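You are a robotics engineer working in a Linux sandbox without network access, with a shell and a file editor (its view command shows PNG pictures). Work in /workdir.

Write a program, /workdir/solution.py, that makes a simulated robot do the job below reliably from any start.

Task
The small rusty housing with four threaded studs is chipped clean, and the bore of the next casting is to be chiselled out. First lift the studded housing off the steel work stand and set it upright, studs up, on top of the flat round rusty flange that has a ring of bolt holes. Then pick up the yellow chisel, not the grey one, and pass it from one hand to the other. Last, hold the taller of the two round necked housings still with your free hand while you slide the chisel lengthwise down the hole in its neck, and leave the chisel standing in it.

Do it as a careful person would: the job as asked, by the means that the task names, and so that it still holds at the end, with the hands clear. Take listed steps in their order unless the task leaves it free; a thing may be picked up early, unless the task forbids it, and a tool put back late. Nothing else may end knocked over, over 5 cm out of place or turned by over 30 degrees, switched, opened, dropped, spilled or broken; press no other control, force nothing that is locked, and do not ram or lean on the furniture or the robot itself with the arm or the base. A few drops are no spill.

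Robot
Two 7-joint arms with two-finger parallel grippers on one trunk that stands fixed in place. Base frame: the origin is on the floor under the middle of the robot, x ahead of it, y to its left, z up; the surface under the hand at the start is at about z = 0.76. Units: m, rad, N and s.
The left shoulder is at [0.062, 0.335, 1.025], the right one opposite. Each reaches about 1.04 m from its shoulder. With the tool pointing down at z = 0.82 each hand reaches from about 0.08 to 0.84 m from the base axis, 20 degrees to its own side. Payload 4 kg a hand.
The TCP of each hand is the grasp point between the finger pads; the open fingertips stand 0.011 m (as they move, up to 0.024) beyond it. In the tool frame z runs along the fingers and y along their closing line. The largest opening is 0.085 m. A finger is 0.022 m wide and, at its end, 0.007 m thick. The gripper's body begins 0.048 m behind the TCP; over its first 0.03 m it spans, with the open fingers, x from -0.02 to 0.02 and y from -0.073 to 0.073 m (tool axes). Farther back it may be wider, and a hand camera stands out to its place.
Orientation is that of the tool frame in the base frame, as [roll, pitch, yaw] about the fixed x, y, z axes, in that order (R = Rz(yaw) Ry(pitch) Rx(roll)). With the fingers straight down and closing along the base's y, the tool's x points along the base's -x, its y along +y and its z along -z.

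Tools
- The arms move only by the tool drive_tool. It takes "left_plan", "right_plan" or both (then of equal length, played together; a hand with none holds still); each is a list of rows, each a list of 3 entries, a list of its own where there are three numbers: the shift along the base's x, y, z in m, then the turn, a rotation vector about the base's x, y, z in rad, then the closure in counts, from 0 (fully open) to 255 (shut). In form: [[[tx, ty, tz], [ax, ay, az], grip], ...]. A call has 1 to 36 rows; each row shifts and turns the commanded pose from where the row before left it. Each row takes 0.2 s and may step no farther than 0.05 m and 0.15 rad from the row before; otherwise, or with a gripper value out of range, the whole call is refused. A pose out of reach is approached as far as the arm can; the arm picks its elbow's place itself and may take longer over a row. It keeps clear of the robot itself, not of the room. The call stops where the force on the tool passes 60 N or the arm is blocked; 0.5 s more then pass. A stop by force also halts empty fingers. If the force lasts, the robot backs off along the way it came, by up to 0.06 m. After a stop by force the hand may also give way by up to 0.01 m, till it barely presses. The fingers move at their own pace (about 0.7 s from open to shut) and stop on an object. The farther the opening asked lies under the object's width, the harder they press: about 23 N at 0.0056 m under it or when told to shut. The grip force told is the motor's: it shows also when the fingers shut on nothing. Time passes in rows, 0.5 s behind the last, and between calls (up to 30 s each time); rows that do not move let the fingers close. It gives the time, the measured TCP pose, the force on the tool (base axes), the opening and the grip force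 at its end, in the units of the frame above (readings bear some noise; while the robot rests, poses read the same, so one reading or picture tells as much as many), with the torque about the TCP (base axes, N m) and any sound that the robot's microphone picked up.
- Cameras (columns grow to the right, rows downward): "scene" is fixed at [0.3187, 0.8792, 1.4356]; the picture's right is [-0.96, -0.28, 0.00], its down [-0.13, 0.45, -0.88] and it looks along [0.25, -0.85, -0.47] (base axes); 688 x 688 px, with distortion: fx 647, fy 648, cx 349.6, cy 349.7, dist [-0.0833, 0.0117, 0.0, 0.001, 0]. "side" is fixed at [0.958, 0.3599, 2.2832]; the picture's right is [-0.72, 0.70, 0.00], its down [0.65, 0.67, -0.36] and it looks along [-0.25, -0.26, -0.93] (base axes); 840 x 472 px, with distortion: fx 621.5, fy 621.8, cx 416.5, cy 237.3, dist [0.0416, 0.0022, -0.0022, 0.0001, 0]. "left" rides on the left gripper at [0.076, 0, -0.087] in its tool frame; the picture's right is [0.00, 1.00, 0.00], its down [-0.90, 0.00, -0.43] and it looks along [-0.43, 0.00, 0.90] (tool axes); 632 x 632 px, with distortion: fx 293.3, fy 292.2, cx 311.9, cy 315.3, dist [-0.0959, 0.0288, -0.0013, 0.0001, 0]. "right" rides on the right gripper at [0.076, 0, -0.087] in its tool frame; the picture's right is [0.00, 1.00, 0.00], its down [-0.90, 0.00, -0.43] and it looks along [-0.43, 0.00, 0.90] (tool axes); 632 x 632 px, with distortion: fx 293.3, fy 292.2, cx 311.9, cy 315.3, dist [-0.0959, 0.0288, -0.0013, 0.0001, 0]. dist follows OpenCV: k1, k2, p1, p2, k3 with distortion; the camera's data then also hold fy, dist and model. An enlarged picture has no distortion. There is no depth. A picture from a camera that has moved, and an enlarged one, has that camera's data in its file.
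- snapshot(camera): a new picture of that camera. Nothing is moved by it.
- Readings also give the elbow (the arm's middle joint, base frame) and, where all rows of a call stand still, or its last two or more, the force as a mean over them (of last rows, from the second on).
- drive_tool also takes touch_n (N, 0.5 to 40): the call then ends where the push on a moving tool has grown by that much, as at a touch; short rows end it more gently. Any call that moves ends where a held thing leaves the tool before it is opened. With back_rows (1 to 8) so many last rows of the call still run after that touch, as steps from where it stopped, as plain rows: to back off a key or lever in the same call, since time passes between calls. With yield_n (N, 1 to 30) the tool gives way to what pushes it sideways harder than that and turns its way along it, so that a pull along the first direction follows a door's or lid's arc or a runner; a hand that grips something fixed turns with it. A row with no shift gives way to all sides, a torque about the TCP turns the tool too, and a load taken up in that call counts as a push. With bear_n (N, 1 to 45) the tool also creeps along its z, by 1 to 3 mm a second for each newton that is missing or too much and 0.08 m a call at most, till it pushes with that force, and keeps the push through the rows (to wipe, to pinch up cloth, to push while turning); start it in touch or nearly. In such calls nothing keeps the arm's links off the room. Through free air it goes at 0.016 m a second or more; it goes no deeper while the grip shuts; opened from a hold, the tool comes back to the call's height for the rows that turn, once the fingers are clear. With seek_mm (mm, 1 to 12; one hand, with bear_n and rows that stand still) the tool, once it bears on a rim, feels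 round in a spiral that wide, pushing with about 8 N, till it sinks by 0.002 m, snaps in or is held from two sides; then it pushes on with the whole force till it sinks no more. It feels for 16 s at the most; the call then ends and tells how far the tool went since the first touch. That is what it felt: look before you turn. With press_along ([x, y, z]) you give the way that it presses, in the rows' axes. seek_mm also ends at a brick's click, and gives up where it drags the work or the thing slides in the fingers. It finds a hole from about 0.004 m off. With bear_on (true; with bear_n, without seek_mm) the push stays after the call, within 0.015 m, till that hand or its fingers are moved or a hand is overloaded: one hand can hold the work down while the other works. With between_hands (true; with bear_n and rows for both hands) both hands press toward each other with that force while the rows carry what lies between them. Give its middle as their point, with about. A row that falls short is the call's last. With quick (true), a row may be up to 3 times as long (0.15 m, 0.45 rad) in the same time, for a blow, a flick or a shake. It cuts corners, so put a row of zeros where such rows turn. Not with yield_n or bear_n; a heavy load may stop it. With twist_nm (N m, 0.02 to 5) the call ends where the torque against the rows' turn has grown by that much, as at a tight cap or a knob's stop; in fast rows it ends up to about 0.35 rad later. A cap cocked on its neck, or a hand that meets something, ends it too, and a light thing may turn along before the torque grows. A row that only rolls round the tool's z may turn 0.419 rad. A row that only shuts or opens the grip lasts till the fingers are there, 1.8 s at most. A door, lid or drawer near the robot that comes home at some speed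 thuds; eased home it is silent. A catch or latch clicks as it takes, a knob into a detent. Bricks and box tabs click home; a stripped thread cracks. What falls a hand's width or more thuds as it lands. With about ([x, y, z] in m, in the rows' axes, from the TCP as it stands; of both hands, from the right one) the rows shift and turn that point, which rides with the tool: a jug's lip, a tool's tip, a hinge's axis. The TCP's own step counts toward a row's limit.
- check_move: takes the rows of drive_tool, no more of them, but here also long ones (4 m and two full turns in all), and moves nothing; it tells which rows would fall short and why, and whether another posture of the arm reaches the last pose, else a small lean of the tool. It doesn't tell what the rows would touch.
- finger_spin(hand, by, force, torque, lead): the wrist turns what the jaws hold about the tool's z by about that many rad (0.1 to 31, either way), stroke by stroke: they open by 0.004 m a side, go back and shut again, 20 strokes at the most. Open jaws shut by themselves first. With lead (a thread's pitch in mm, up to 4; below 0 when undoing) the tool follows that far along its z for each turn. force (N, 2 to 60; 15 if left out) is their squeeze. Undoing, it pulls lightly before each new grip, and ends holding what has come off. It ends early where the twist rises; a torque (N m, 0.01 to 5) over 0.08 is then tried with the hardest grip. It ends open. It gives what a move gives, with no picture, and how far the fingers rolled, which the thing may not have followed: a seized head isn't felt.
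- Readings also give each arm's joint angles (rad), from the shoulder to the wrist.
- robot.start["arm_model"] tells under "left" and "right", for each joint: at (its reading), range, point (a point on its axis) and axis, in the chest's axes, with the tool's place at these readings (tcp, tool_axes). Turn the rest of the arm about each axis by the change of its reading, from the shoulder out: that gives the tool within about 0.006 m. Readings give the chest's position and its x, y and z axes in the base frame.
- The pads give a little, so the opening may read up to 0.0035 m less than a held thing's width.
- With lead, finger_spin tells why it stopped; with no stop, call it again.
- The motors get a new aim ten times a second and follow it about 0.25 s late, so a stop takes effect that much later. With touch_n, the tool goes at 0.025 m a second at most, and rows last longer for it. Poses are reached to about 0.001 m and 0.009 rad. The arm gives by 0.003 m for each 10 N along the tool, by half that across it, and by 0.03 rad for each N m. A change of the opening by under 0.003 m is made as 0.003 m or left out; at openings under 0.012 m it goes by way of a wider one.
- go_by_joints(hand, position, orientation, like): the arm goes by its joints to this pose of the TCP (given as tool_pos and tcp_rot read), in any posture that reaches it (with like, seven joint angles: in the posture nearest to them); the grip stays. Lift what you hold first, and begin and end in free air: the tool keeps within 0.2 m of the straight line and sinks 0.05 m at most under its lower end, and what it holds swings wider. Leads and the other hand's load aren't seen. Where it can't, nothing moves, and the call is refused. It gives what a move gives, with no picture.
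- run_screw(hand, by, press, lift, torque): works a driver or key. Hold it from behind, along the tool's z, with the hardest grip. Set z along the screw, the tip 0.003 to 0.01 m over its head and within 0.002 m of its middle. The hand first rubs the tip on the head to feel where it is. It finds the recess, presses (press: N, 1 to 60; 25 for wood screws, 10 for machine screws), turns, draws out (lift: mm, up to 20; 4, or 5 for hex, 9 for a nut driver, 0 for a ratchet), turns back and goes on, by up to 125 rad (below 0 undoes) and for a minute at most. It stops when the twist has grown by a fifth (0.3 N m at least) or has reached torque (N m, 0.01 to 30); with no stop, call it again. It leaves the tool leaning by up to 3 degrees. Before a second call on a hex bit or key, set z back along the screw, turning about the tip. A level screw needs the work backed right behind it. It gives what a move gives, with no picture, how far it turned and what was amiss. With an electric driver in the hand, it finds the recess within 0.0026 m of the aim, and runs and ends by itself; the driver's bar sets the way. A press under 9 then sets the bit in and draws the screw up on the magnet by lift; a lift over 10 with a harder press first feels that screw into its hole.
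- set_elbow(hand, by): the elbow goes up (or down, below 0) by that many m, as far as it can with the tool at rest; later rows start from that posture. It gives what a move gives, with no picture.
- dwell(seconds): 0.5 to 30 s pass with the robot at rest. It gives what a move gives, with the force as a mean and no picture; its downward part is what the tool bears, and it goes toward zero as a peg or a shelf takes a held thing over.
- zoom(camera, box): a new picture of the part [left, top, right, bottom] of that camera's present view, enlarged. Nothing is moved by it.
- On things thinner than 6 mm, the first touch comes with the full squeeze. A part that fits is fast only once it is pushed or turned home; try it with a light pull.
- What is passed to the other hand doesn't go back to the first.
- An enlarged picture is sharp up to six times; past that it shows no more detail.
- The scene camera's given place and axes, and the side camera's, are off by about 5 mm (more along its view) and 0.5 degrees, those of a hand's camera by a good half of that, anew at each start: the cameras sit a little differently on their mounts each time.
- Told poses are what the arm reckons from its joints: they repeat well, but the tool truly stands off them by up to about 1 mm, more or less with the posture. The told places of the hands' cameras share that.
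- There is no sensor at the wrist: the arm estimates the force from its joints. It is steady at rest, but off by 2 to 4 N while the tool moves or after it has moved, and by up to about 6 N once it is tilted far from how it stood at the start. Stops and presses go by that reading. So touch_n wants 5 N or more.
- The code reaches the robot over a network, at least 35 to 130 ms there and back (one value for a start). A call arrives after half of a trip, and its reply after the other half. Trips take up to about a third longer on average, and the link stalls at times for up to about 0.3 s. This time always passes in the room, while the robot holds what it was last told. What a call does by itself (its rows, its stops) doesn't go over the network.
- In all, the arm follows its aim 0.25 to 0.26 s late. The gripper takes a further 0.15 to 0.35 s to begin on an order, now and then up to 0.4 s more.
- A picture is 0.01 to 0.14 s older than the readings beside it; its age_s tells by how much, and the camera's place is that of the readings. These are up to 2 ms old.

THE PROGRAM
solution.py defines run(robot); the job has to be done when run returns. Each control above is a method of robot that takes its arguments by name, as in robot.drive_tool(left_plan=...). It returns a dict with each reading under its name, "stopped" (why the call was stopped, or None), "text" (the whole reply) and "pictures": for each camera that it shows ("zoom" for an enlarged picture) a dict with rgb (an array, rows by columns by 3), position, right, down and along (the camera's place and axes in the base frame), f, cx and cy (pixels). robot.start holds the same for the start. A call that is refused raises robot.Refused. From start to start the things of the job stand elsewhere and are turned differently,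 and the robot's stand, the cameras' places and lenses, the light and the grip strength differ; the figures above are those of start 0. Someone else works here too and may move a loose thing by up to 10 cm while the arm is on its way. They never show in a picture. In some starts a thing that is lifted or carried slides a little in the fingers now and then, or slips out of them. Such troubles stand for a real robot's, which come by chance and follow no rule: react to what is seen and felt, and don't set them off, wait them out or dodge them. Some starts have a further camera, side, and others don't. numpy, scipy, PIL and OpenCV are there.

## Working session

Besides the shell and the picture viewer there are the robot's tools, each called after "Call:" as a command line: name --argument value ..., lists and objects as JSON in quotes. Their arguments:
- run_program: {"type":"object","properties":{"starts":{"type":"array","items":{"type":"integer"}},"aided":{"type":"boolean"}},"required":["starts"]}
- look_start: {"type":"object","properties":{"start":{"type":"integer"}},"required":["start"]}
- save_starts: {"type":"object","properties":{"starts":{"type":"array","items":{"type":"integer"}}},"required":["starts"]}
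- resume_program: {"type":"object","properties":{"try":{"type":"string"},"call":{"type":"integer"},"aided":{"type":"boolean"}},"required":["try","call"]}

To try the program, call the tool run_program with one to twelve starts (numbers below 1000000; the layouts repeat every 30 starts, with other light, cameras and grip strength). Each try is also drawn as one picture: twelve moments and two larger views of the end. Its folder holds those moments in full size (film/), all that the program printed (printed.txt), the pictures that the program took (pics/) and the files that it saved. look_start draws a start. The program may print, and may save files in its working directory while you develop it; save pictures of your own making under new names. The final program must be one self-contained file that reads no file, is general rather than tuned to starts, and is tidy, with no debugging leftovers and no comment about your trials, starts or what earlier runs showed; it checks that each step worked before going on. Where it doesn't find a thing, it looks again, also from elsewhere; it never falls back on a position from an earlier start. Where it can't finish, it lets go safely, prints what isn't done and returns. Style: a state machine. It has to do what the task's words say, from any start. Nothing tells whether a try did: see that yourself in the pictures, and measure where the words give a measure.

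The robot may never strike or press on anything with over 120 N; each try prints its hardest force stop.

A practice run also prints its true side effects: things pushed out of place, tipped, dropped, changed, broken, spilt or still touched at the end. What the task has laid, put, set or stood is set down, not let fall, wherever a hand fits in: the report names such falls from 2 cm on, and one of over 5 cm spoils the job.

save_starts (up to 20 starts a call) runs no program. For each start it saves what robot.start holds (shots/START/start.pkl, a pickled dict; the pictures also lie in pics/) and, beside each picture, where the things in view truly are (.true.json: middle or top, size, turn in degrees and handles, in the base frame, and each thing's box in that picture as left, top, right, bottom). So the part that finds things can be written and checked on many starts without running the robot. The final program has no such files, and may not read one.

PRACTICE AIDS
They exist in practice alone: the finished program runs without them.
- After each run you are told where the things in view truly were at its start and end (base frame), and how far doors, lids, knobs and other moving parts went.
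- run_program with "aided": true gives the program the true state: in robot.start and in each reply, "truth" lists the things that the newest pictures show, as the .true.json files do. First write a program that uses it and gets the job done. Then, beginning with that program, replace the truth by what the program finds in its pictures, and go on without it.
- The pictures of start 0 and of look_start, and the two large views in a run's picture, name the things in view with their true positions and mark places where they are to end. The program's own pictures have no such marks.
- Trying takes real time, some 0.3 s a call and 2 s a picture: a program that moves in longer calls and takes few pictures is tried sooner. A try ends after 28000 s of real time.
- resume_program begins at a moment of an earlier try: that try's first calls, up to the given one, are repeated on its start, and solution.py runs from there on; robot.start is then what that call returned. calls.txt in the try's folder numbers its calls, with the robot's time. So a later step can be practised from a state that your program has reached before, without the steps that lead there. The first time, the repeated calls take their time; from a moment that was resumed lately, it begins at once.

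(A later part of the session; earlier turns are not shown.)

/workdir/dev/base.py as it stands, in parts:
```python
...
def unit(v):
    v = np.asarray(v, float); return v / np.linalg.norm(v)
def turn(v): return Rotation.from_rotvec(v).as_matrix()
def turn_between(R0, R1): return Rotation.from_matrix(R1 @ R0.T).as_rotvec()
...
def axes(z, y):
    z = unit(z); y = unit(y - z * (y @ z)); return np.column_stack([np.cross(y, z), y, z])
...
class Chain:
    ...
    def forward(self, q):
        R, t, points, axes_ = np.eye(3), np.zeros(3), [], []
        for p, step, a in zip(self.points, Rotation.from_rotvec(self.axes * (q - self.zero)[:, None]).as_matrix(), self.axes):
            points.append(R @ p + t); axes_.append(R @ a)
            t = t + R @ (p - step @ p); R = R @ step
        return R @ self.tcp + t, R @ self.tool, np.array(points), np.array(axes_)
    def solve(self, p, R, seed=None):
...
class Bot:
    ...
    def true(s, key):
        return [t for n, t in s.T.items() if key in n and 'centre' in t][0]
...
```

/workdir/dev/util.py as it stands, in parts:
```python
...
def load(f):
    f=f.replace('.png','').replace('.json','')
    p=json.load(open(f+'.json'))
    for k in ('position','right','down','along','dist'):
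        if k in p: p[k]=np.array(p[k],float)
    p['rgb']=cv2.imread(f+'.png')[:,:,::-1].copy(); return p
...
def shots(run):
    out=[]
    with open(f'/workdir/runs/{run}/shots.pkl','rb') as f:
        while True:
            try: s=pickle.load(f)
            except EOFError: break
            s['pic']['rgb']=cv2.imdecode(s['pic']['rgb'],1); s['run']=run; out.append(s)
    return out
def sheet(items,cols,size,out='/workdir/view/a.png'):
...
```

View /workdir/view/a.png

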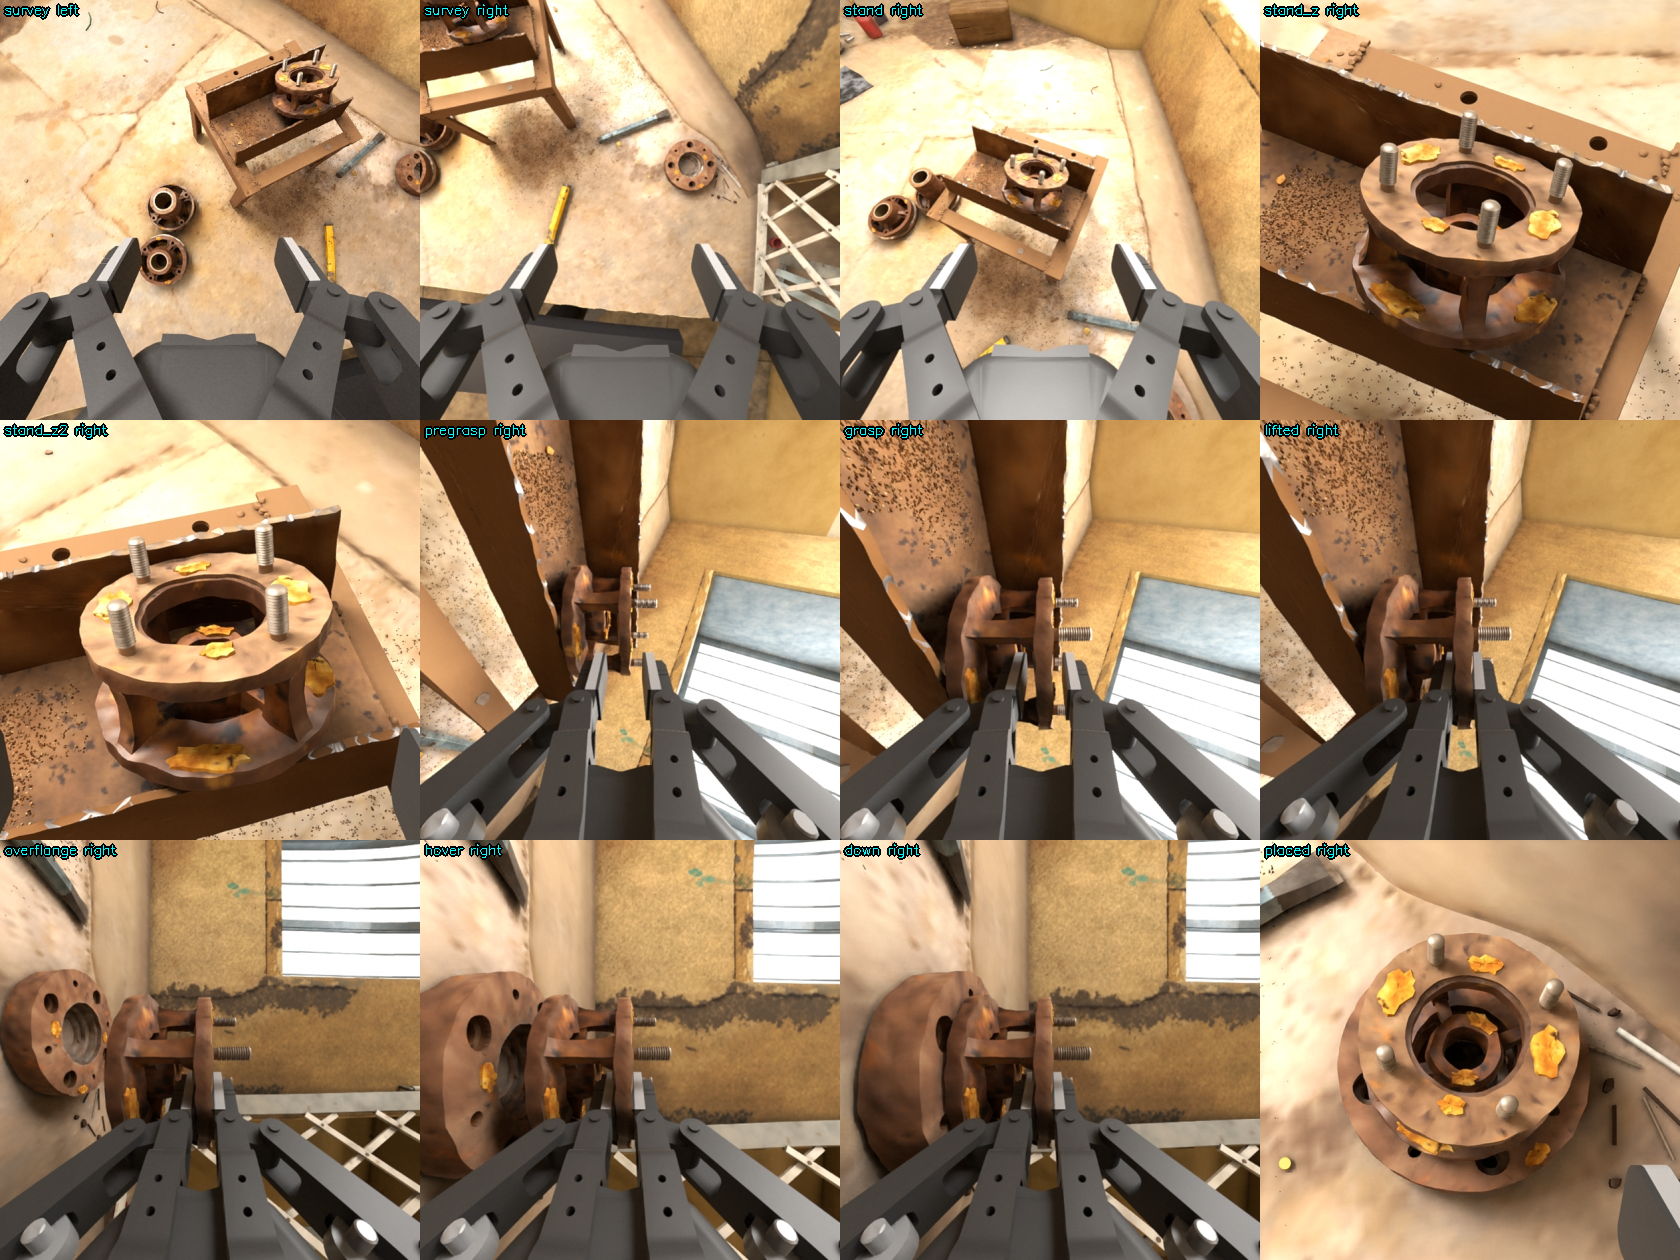

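```bash
cd /workdir && for r in runs/007_* runs/006_*; do echo $r; grep -A2 -m1 "right fingers 0 " $r/log.txt | tail -2 | cut -c1-200; done; ls runs/007_start5; head -30 runs/007_start5/calls.txt | cut -c1-200
```

```text
runs/007_start10
38.7 line right at [0.834 0.056 1.064] err 0.0450 0.058 F [-0.8, -1.8, -6.4] w 0.0084 q [0.69, 0.9, 0.07, 0.93, 1.08, 0.64, 0.35] elb [0.32, -0.12, 1.29] STOPPED stopped in row 5 (right hand): the arm
   TRUE studded [0.864, 0.055, 1.033] -87.0 29
runs/007_start11
40.8 line right at [0.835 0.056 1.075] err 0.0342 0.039 F [5.7, 2.7, -5.1] w 0.0084 q [0.7, 0.89, 0.08, 0.93, 1.07, 0.64, 0.34] elb [0.31, -0.12, 1.29] STOPPED stopped in row 6 (right hand): the arm w
   TRUE studded [0.866, 0.053, 1.043] -88.0 28
runs/007_start12
40.3 line right at [0.837 0.056 1.058] err 0.0511 0.056 F [-4.3, -2.4, -10.2] w 0.0085 q [0.69, 0.9, 0.07, 0.94, 1.08, 0.62, 0.34] elb [0.32, -0.12, 1.28] STOPPED stopped in row 6 (right hand): the ar
   TRUE studded [0.866, 0.055, 1.03] -86.0 28
runs/007_start13
38.9 line right at [0.833 0.006 1.11 ] err 0.0015 0.006 F [-1.0, 3.9, -12.3] w 0.0084 q [0.62, 0.77, 0.05, 1.08, 1.17, 0.56, 0.27] elb [0.3, -0.16, 1.33] 
   TRUE studded [0.865, 0.004, 1.082] -87.0 26
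runs/007_start14
40.4 line right at [0.835 0.056 1.063] err 0.0469 0.056 F [1.4, 1.0, -8.9] w 0.0084 q [0.69, 0.9, 0.07, 0.93, 1.07, 0.64, 0.35] elb [0.32, -0.12, 1.28] STOPPED stopped in row 6 (right hand): the arm w
   TRUE studded [0.866, 0.054, 1.032] -87.0 29
runs/007_start16
39.1 line right at [0.834 0.003 1.11 ] err 0.0018 0.005 F [0.8, 1.2, -9.4] w 0.0083 q [0.62, 0.77, 0.06, 1.09, 1.17, 0.54, 0.26] elb [0.3, -0.16, 1.33] 
   TRUE studded [0.867, 0.003, 1.083] -88.0 25
runs/007_start4
39.7 line right at [0.832 0.004 1.108] err 0.0018 0.004 F [-2.7, 2.0, -6.0] w 0.0084 q [0.63, 0.77, 0.07, 1.1, 1.18, 0.54, 0.25] elb [0.3, -0.16, 1.33] 
   TRUE studded [0.864, 0.004, 1.081] -87.0 26
runs/007_start5
38.5 line right at [0.834 0.057 1.056] err 0.0534 0.061 F [1.6, 2.1, -3.9] w 0.0084 q [0.7, 0.91, 0.08, 0.94, 1.06, 0.63, 0.34] elb [0.32, -0.12, 1.28] STOPPED stopped in row 6 (right hand): the arm w
   TRUE studded [0.863, 0.055, 1.027] -87.0 29
runs/007_start6
38.9 line right at [0.833 0.005 1.11 ] err 0.0004 0.002 F [0.5, -2.0, -8.8] w 0.0085 q [0.63, 0.77, 0.07, 1.09, 1.16, 0.55, 0.26] elb [0.3, -0.16, 1.33] 
   TRUE studded [0.864, 0.003, 1.082] -87.0 26
runs/007_start8
39.0 line right at [0.837 0.056 1.064] err 0.0455 0.059 F [2.9, -0.3, -8.4] w 0.0083 q [0.69, 0.91, 0.07, 0.92, 1.06, 0.64, 0.36] elb [0.32, -0.12, 1.28] STOPPED stopped in row 6 (right hand): the arm
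   TRUE studded [0.867, 0.054, 1.035] -87.0 29
runs/006_start1
36.3 line right at [0.855 0.057 1.092] err 0.0162 0.026 F [0.8, 4.1, -9.4] w 0.0085 q [0.66, 0.92, 0.04, 0.81, 1.02, 0.67, 0.45] elb [0.33, -0.13, 1.28] 
37.4 dwell right at [0.855 0.059 1.07 ] err 0.0382 0.054 F [-4.1, 2.5, -5.9] w 0.0085 q [0.66, 0.95, 0.03, 0.81, 1.02, 0.67, 0.45] elb [0.33, -0.13, 1.27] 
runs/006_start15
36.9 line right at [0.846 0.11  1.055] err 0.0534 0.091 F [-7.2, -3.9, -3.2] w 0.0084 q [0.72, 1.07, 0.03, 0.57, 0.9, 0.82, 0.58] elb [0.34, -0.09, 1.23] STOPPED stopped in row 6 (right hand): the arm
   TRUE studded [0.873, 0.106, 1.027] -89.0 31
runs/006_start18
37.4 line right at [0.895 0.059 1.054] err 0.0542 0.091 F [-7.8, -4.8, -9.1] w 0.0086 q [0.61, 1.11, 0.0, 0.49, 0.84, 0.78, 0.7] elb [0.37, -0.12, 1.21] STOPPED stopped in row 6 (right hand): the arm 
   TRUE studded [0.923, 0.055, 1.026] -88.0 31
runs/006_start2
38.1 line right at [0.854 0.007 1.108] err 0.0012 0.007 F [-2.0, -0.1, -6.3] w 0.0085 q [0.59, 0.82, 0.03, 0.98, 1.1, 0.57, 0.36] elb [0.32, -0.16, 1.31] 
   TRUE studded [0.885, 0.007, 1.081] -87.0 26
runs/006_start20
39.2 line right at [0.845 0.11  1.055] err 0.0541 0.093 F [-6.4, -3.6, -2.5] w 0.0085 q [0.72, 1.07, 0.03, 0.57, 0.89, 0.82, 0.58] elb [0.34, -0.09, 1.23] STOPPED stopped in row 6 (right hand): the ar
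   TRUE studded [0.872, 0.106, 1.026] -89.0 31
runs/006_start3
39.3 line right at [0.853 0.008 1.108] err 0.0005 0.010 F [-2.6, -0.7, -6.5] w 0.0084 q [0.6, 0.82, 0.03, 0.98, 1.1, 0.58, 0.37] elb [0.32, -0.16, 1.31] 
   TRUE studded [0.885, 0.006, 1.08] -88.0 26
runs/006_start7
37.2 line right at [0.846 0.11  1.055] err 0.0533 0.090 F [-5.3, -4.6, -4.6] w 0.0084 q [0.72, 1.07, 0.04, 0.57, 0.89, 0.82, 0.58] elb [0.34, -0.09, 1.23] STOPPED stopped in row 6 (right hand): the ar
   TRUE studded [0.873, 0.107, 1.027] -89.0 31
runs/006_start9
38.9 line right at [0.897 0.008 1.056] err 0.0529 0.097 F [-3.8, -0.2, -5.0] w 0.0084 q [0.54, 1.0, -0.03, 0.72, 0.91, 0.66, 0.64] elb [0.37, -0.15, 1.25] STOPPED stopped in row 6 (right hand): the ar
   TRUE studded [0.925, 0.007, 1.026] -88.0 31
calls.txt
film
film.png
log.txt
pics
printed.txt
shots.pkl
solution.py
1 7.9 s go_by_joints
2 8.0 s snapshot
3 16.2 s go_by_joints
4 16.2 s snapshot
5 19.1 s go_by_joints
6 19.2 s snapshot
7 19.3 s zoom
8 25.2 s go_by_joints
9 25.2 s zoom
10 29.7 s go_by_joints
11 31.3 s drive_tool
12 31.3 s snapshot
13 32.1 s drive_tool
14 34.8 s drive_tool
15 34.9 s snapshot
16 36.2 s drive_tool
17 38.5 s drive_tool
18 38.5 s snapshot
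19 40.9 s drive_tool
20 43.1 s drive_tool
21 45.6 s drive_tool
22 45.7 s snapshot
23 47.4 s drive_tool
24 47.5 s snapshot
25 50.3 s drive_tool
26 50.4 s snapshot
27 52.9 s drive_tool
28 54.2 s drive_tool
29 56.1 s drive_tool
30 63.2 s go_by_joints
```

```bash
cd /workdir && cat > /tmp/tq.py <<'E'
import sys,pickle,json,glob; sys.path.insert(0,'/workdir/dev')
import base; from base import *
print=base.say
st=pickle.load(open('shots/0/start.pkl','rb'))
ch=Chain(st,'right')
print(ch.points.round(3)); print(ch.low,ch.high)
def torque(q,load=0.9,ch=ch):
    tcp,R,P,A=ch.forward(np.array(q,float))
    S=P[1]+A[1]*((P[0]-P[1])@A[1]); W=tcp-0.3095*R[:,2]; E=S+0.4208*unit(A[2]*np.sign(A[2]@(P[3]-P[1])))
    u=unit(E-S); f=unit(W-E); z=R[:,2]
    ms=[(1.1636,S+u*.0996,1),(1.1636,S+u*.328,2),(.93,E+f*.0755,3),(.678,E+f*.272,4),(.678,W+z*.045,5),(.5,W+z*.136,6),(1.05,W+z*.225,6),(load,W+z*.349,6)]
    return np.array([sum(m*9.81*np.cross(x-P[j],[0,0,-1])@A[j] for m,x,k in ms if k>=j) for j in range(7)])
if __name__=='__main__':
    for lab,q in [('ok13',[0.62,0.77,0.05,1.08,1.17,0.56,0.27]),('ok2',[0.59,0.82,0.03,0.98,1.1,0.57,0.36]),('bad11',[0.7,0.89,0.08,0.93,1.07,0.64,0.34]),('bad1',[0.66,0.92,0.04,0.81,1.02,0.67,0.45]),('bad15',[0.72,1.07,0.03,0.57,0.9,0.82,0.58]),('bad18',[0.61,1.11,0.0,0.49,0.84,0.78,0.7]),('bad9',[0.54,1.0,-0.03,0.72,0.91,0.66,0.64]),('place',[0.84,1.47,0.71,2.06,2.16,1.08,-2.2])]:
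        print(lab,torque(q).round(1),torque(q,0)[1].round(1))
    from collections import Counter
    c=Counter()
    for i in range(40):
        t=json.load(open(glob.glob(f'shots/{i}/pics/*scene.true.json')[0]))
        for o in (t if isinstance(t,list) else t.get('things',[])):
            if 'studded' in o['name'] and 'centre' in o: c[tuple(np.round(o['centre'],2))]+=1
    print(c)
E
python3 /tmp/tq.py
```

```text
[[ 0.06  -0.33   0.896]
 [ 0.063 -0.335  1.025]
 [ 0.085 -0.328  1.234]
 [ 0.101 -0.312  1.443]
 [ 0.267 -0.187  1.461]
 [ 0.354 -0.127  1.47 ]
 [ 0.353 -0.127  1.303]]
[-3.05433 -2.19911 -3.05433  0.03491 -3.05433 -2.04204 -3.05433] [3.05433 2.19911 3.05433 2.53073 3.05433 2.04204 3.05433]
ok13 [ 0.  33.4 -2.2 16.5 -3.   0.9  0. ] 25.9
ok2 [ 0.  34.5 -2.  16.7 -3.   1.5  0. ] 26.7
bad11 [ 0.  35.1 -2.9 16.2 -3.3  1.2  0. ] 27.4
bad1 [ 0.  35.9 -2.5 16.6 -3.4  1.8  0. ] 28.1
bad15 [ 0.  37.6 -2.9 16.2 -3.7  2.3  0. ] 29.6
bad18 [ 0.  38.5 -2.3 16.6 -3.3  2.9  0. ] 30.2
bad9 [ 0.  37.2 -1.6 16.6 -3.   2.6  0. ] 29.1
place [  0.   20.8 -12.5  -1.8   3.3  -5.2   0. ] 17.6
Counter({(np.float64(0.87), np.float64(0.05), np.float64(1.02)): 16, (np.float64(0.87), np.float64(0.0), np.float64(1.02)): 12, (np.float64(0.87), np.float64(0.1), np.float64(1.02)): 9, (np.float64(0.92), np.float64(0.0), np.float64(1.02)): 2, (np.float64(0.92), np.float64(0.05), np.float64(1.02)): 1})
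```

```bash
cd /workdir && cat > /tmp/tq2.py <<'E'
import sys; sys.path.insert(0,'/tmp')
from tq import *
n = unit([0.4116, 0.1083, 0.9049]); ex = unit([0.9102, 0.0009, -0.4141])
def ik(ch,p,R,q3,seed):
    q=np.array(seed,float); q[2]=q3; idx=[0,1,3,4,5,6]
    for i in range(80):
        tcp,tool,P,A=ch.forward(q); miss=np.r_[p-tcp,0.3*turn_between(tool,R)]
        J=np.vstack([np.cross(A,tcp-P).T,0.3*A.T])[:,idx]
        s=np.linalg.solve(J.T@J+1e-5*np.eye(6),J.T@miss); q[idx]+=s*min(1,0.2/(np.abs(s).max()+1e-9))
    return q,np.linalg.norm(miss)
for H in ([0.873,0.053],[0.873,0.103],[0.923,0.003],[0.923,0.053]):
    H=np.r_[H,1.022]
    for phi in (0,15,30):
        e=turn(n*np.radians(phi))@ex; R=axes(e,n); G=H+0.012*n-0.04*e
        q0,_=ch.solve(G,R); out=[]
        for sg in (-1,1):
            q=q0.copy()
            for q3 in np.arange(0,2.8,0.2)*sg:
                q,err=ik(ch,G,R,q3,q)
                if err<1e-3 and round(abs(q3)*5)%2==0 and (q3!=0 or sg==1): out.append((round(q3,1),torque(q)[1].round(1)))
        print(H[:2],phi,' '.join(f'{a}:{b}' for a,b in sorted(out)))
E
python3 /tmp/tq2.py | tail -12
```

```text
[0.873 0.053] 0 -2.4:37.1 -2.0:36.6 -1.6:36.0 -1.2:35.8 -0.8:35.8 -0.4:35.8 0.0:35.4 0.4:34.5 0.8:33.3 1.2:32.4 1.6:32.2 2.0:33.0 2.4:34.4
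[0.873 0.053] 15 -2.4:35.8 -2.0:34.7 -1.6:33.8 -1.2:33.6 -0.8:34.0 -0.4:34.5 0.0:34.5 0.4:33.8 0.8:32.6 1.2:31.6 1.6:31.5 2.0:32.5 2.4:34.1
[0.873 0.053] 30 -2.4:34.9 -2.0:33.5 -1.6:32.5 -1.2:32.3 -0.8:33.0 -0.4:33.9 0.0:34.4 0.4:34.2 0.8:33.4 1.2:32.6 1.6:32.7 2.0:33.6 2.4:34.9
[0.873 0.103] 0 -2.4:38.3 -2.0:38.0 -1.6:37.7 -1.2:37.5 -0.8:37.4 -0.4:37.3 0.0:36.9 0.4:36.1 0.8:35.2 1.2:34.5 1.6:34.4 2.0:34.9 2.4:36.0
[0.873 0.103] 15 -2.4:37.0 -2.0:36.2 -1.6:35.5 -1.2:35.3 -0.8:35.5 -0.4:35.8 0.0:35.7 0.4:35.1 0.8:34.0 1.2:33.1 1.6:33.0 2.0:33.9 2.4:35.3
[0.873 0.103] 30 -2.4:36.1 -2.0:34.9 -1.6:34.0 -1.2:33.8 -0.8:34.4 -0.4:35.1 0.0:35.5 0.4:35.2 0.8:34.4 1.2:33.8 1.6:33.7 2.0:34.6 2.4:35.8
[0.923 0.003] 0 -2.4:37.9 -2.0:37.4 -1.6:36.9 -1.2:36.7 -0.8:36.7 -0.4:36.8 0.0:36.5 0.4:35.7 0.8:34.7 1.2:33.9 1.6:33.7 2.0:34.4 2.4:35.7
[0.923 0.003] 15 -2.4:36.8 -2.0:35.8 -1.6:35.0 -1.2:34.8 -0.8:35.2 -0.4:35.7 0.0:35.8 0.4:35.2 0.8:34.3 1.2:33.5 1.6:33.4 2.0:34.3 2.4:35.6
[0.923 0.003] 30 -2.4:36.2 -2.0:35.0 -1.6:34.2 -1.2:34.1 -0.8:34.6 -0.4:35.4 0.0:35.9 0.4:35.8 0.8:35.3 1.2:34.8 1.6:34.8 2.0:35.5 2.4:36.6
[0.923 0.053] 0 -2.4:39.0 -2.0:38.7 -1.6:38.4 -1.2:38.2 -0.8:38.1 -0.4:38.0 0.0:37.7 0.4:37.1 0.8:36.3 1.2:35.7 1.6:35.6 2.0:36.1 2.4:37.0
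[0.923 0.053] 15 -2.4:37.9 -2.0:37.1 -1.6:36.5 -1.2:36.3 -0.8:36.5 -0.4:36.8 0.0:36.8 0.4:36.3 0.8:35.5 1.2:34.8 1.6:34.7 2.0:35.4 2.4:36.6
[0.923 0.053] 30 -2.4:37.2 -2.0:36.2 -1.6:35.5 -1.2:35.4 -0.8:35.8 -0.4:36.4 0.0:36.8 0.4:36.7 0.8:36.2 1.2:35.7 1.6:35.7 2.0:36.3 2.4:37.3
```

```bash
cd /workdir && cat > /tmp/v.py <<'E'
import sys; sys.path.insert(0,'/workdir/dev')
from util import *
S=shots('007_start5')
sheet([(s['tag']+' '+s['cam'],s['pic']['rgb']) for s in S[12:]],5,380)
E
python3 /tmp/v.py
```

```text
(no output)
```

View /workdir/view/a.png

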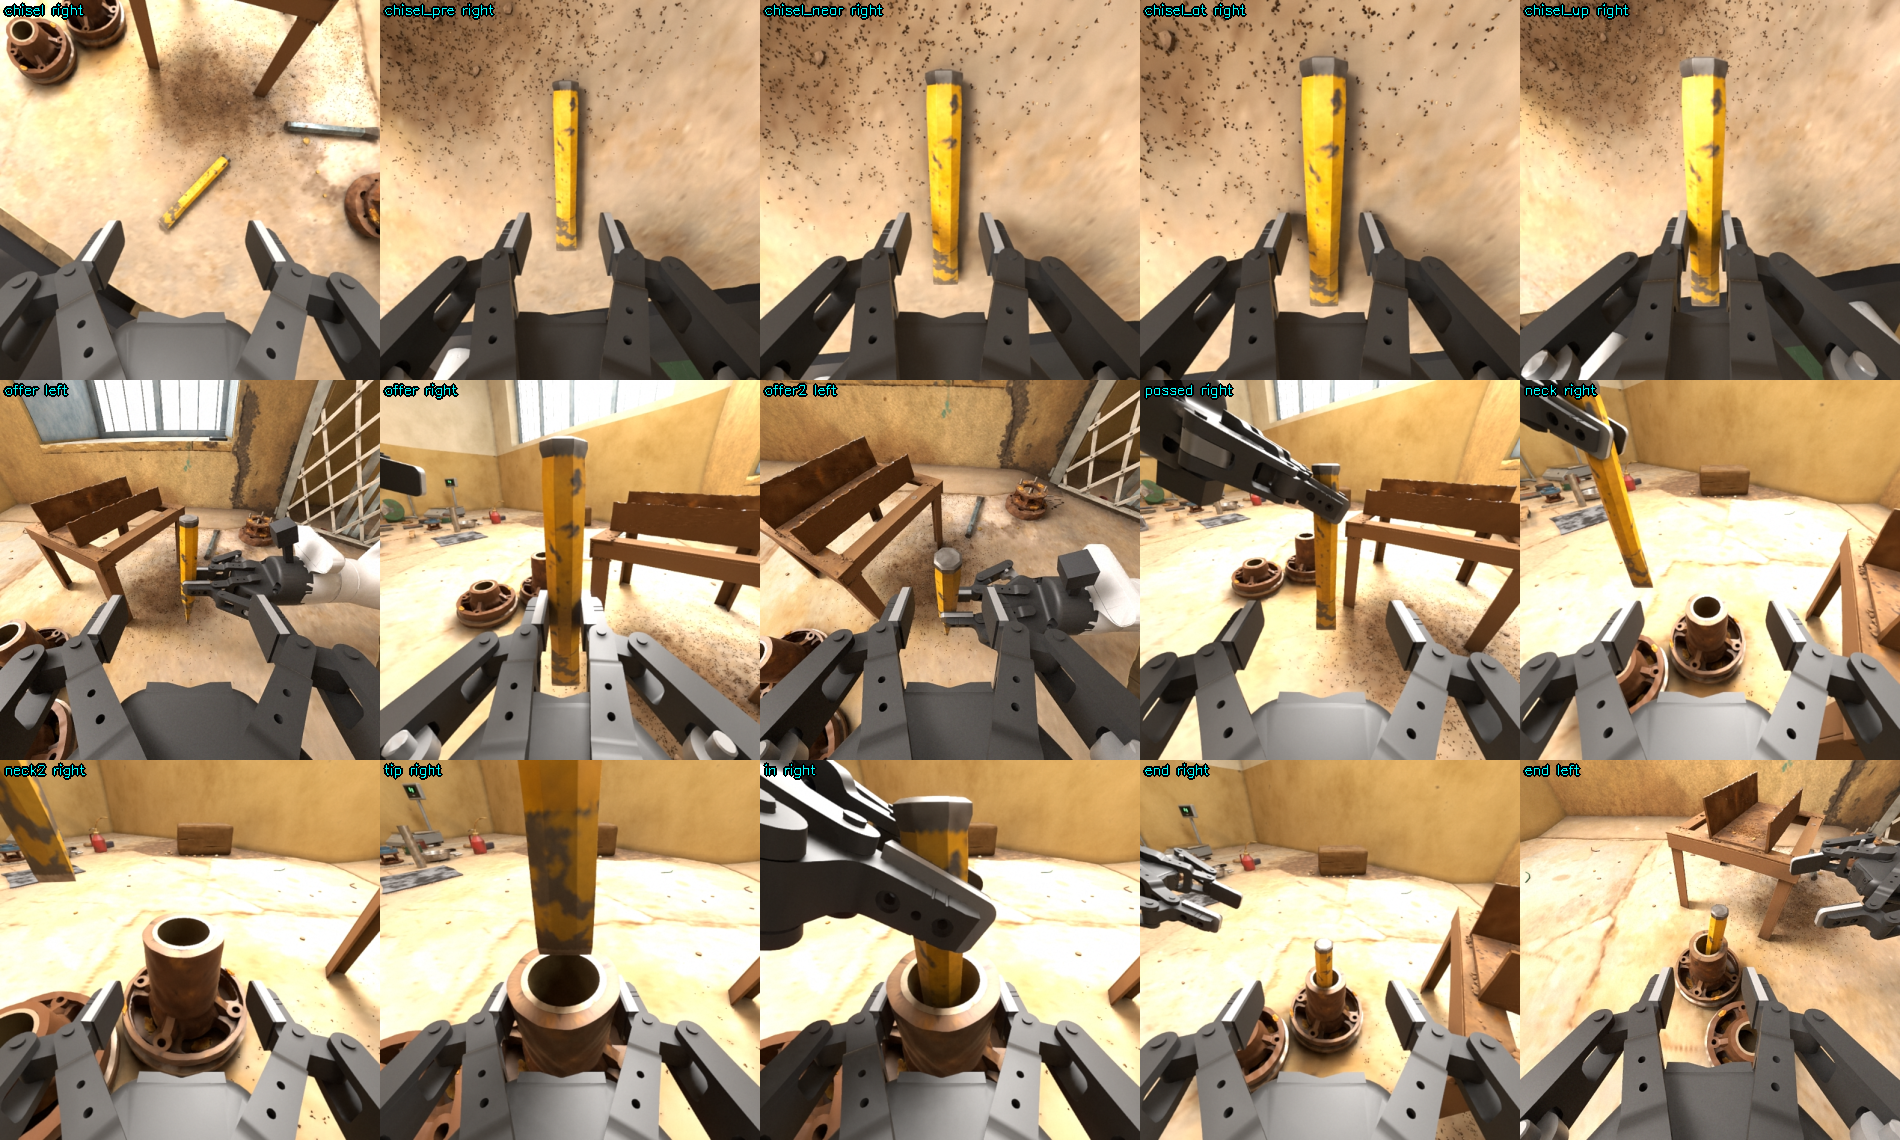

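```bash
cd /workdir && cat > /tmp/v.py <<'E'
import sys; sys.path.insert(0,'/workdir/dev')
from util import *
runs=sorted(r for r in os.listdir('runs') if r[:3] in ('005','006','007'))
it=[]
for r in runs:
    S=[s for s in shots(r) if s['tag']=='passed']
    if S:
        im=S[0]['pic']['rgb']; f=cv2.GaussianBlur(im.astype(np.float32),(0,0),1)
        Y=(f[...,1]-f[...,2])/(f.max(-1)+15)
        it.append((r,im)); it.append(('',cv2.applyColorMap(np.clip(Y*300,0,255).astype(np.uint8),cv2.COLORMAP_JET)[:,:,::-1]))
sheet(it,8,240)
E
python3 /tmp/v.py
```

```text
(no output)
```

View /workdir/view/a.png

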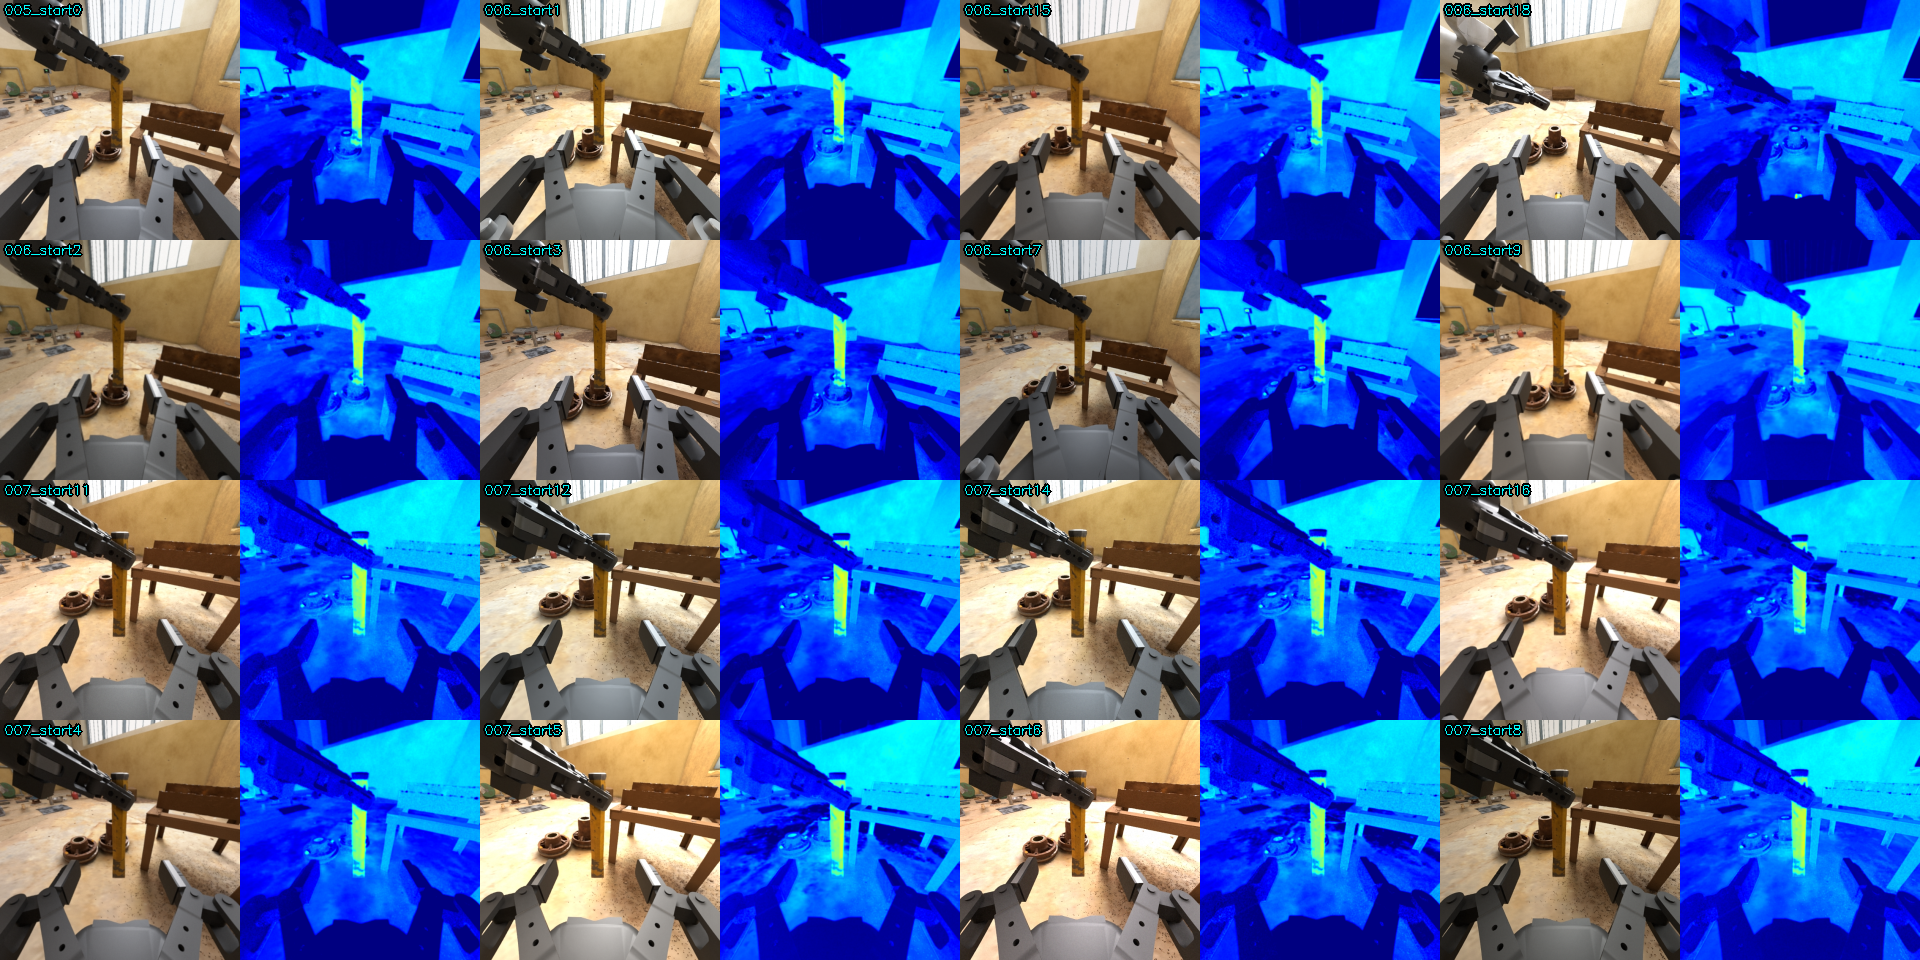

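```bash
cd /workdir && cat > /tmp/v.py <<'E'
import sys; sys.path.insert(0,'/workdir/dev')
from util import *
runs=sorted(r for r in os.listdir('runs') if r[:3] in ('005','006','007'))
it=[]
for r in runs[3:]:
    S=[s for s in shots(r) if s['tag']=='survey' and s['cam']=='right']
    if S:
        im=S[0]['pic']['rgb'][0:500,60:560]; f=cv2.GaussianBlur(im.astype(np.float32),(0,0),0.7)
        Y=(f[...,1]-f[...,2])/(f.max(-1)+15)
        it.append((r,im)); it.append(('',cv2.applyColorMap(np.clip(Y*300,0,255).astype(np.uint8),cv2.COLORMAP_JET)[:,:,::-1]))
sheet(it,8,240)
E
python3 /tmp/v.py
```

```text
(no output)
```

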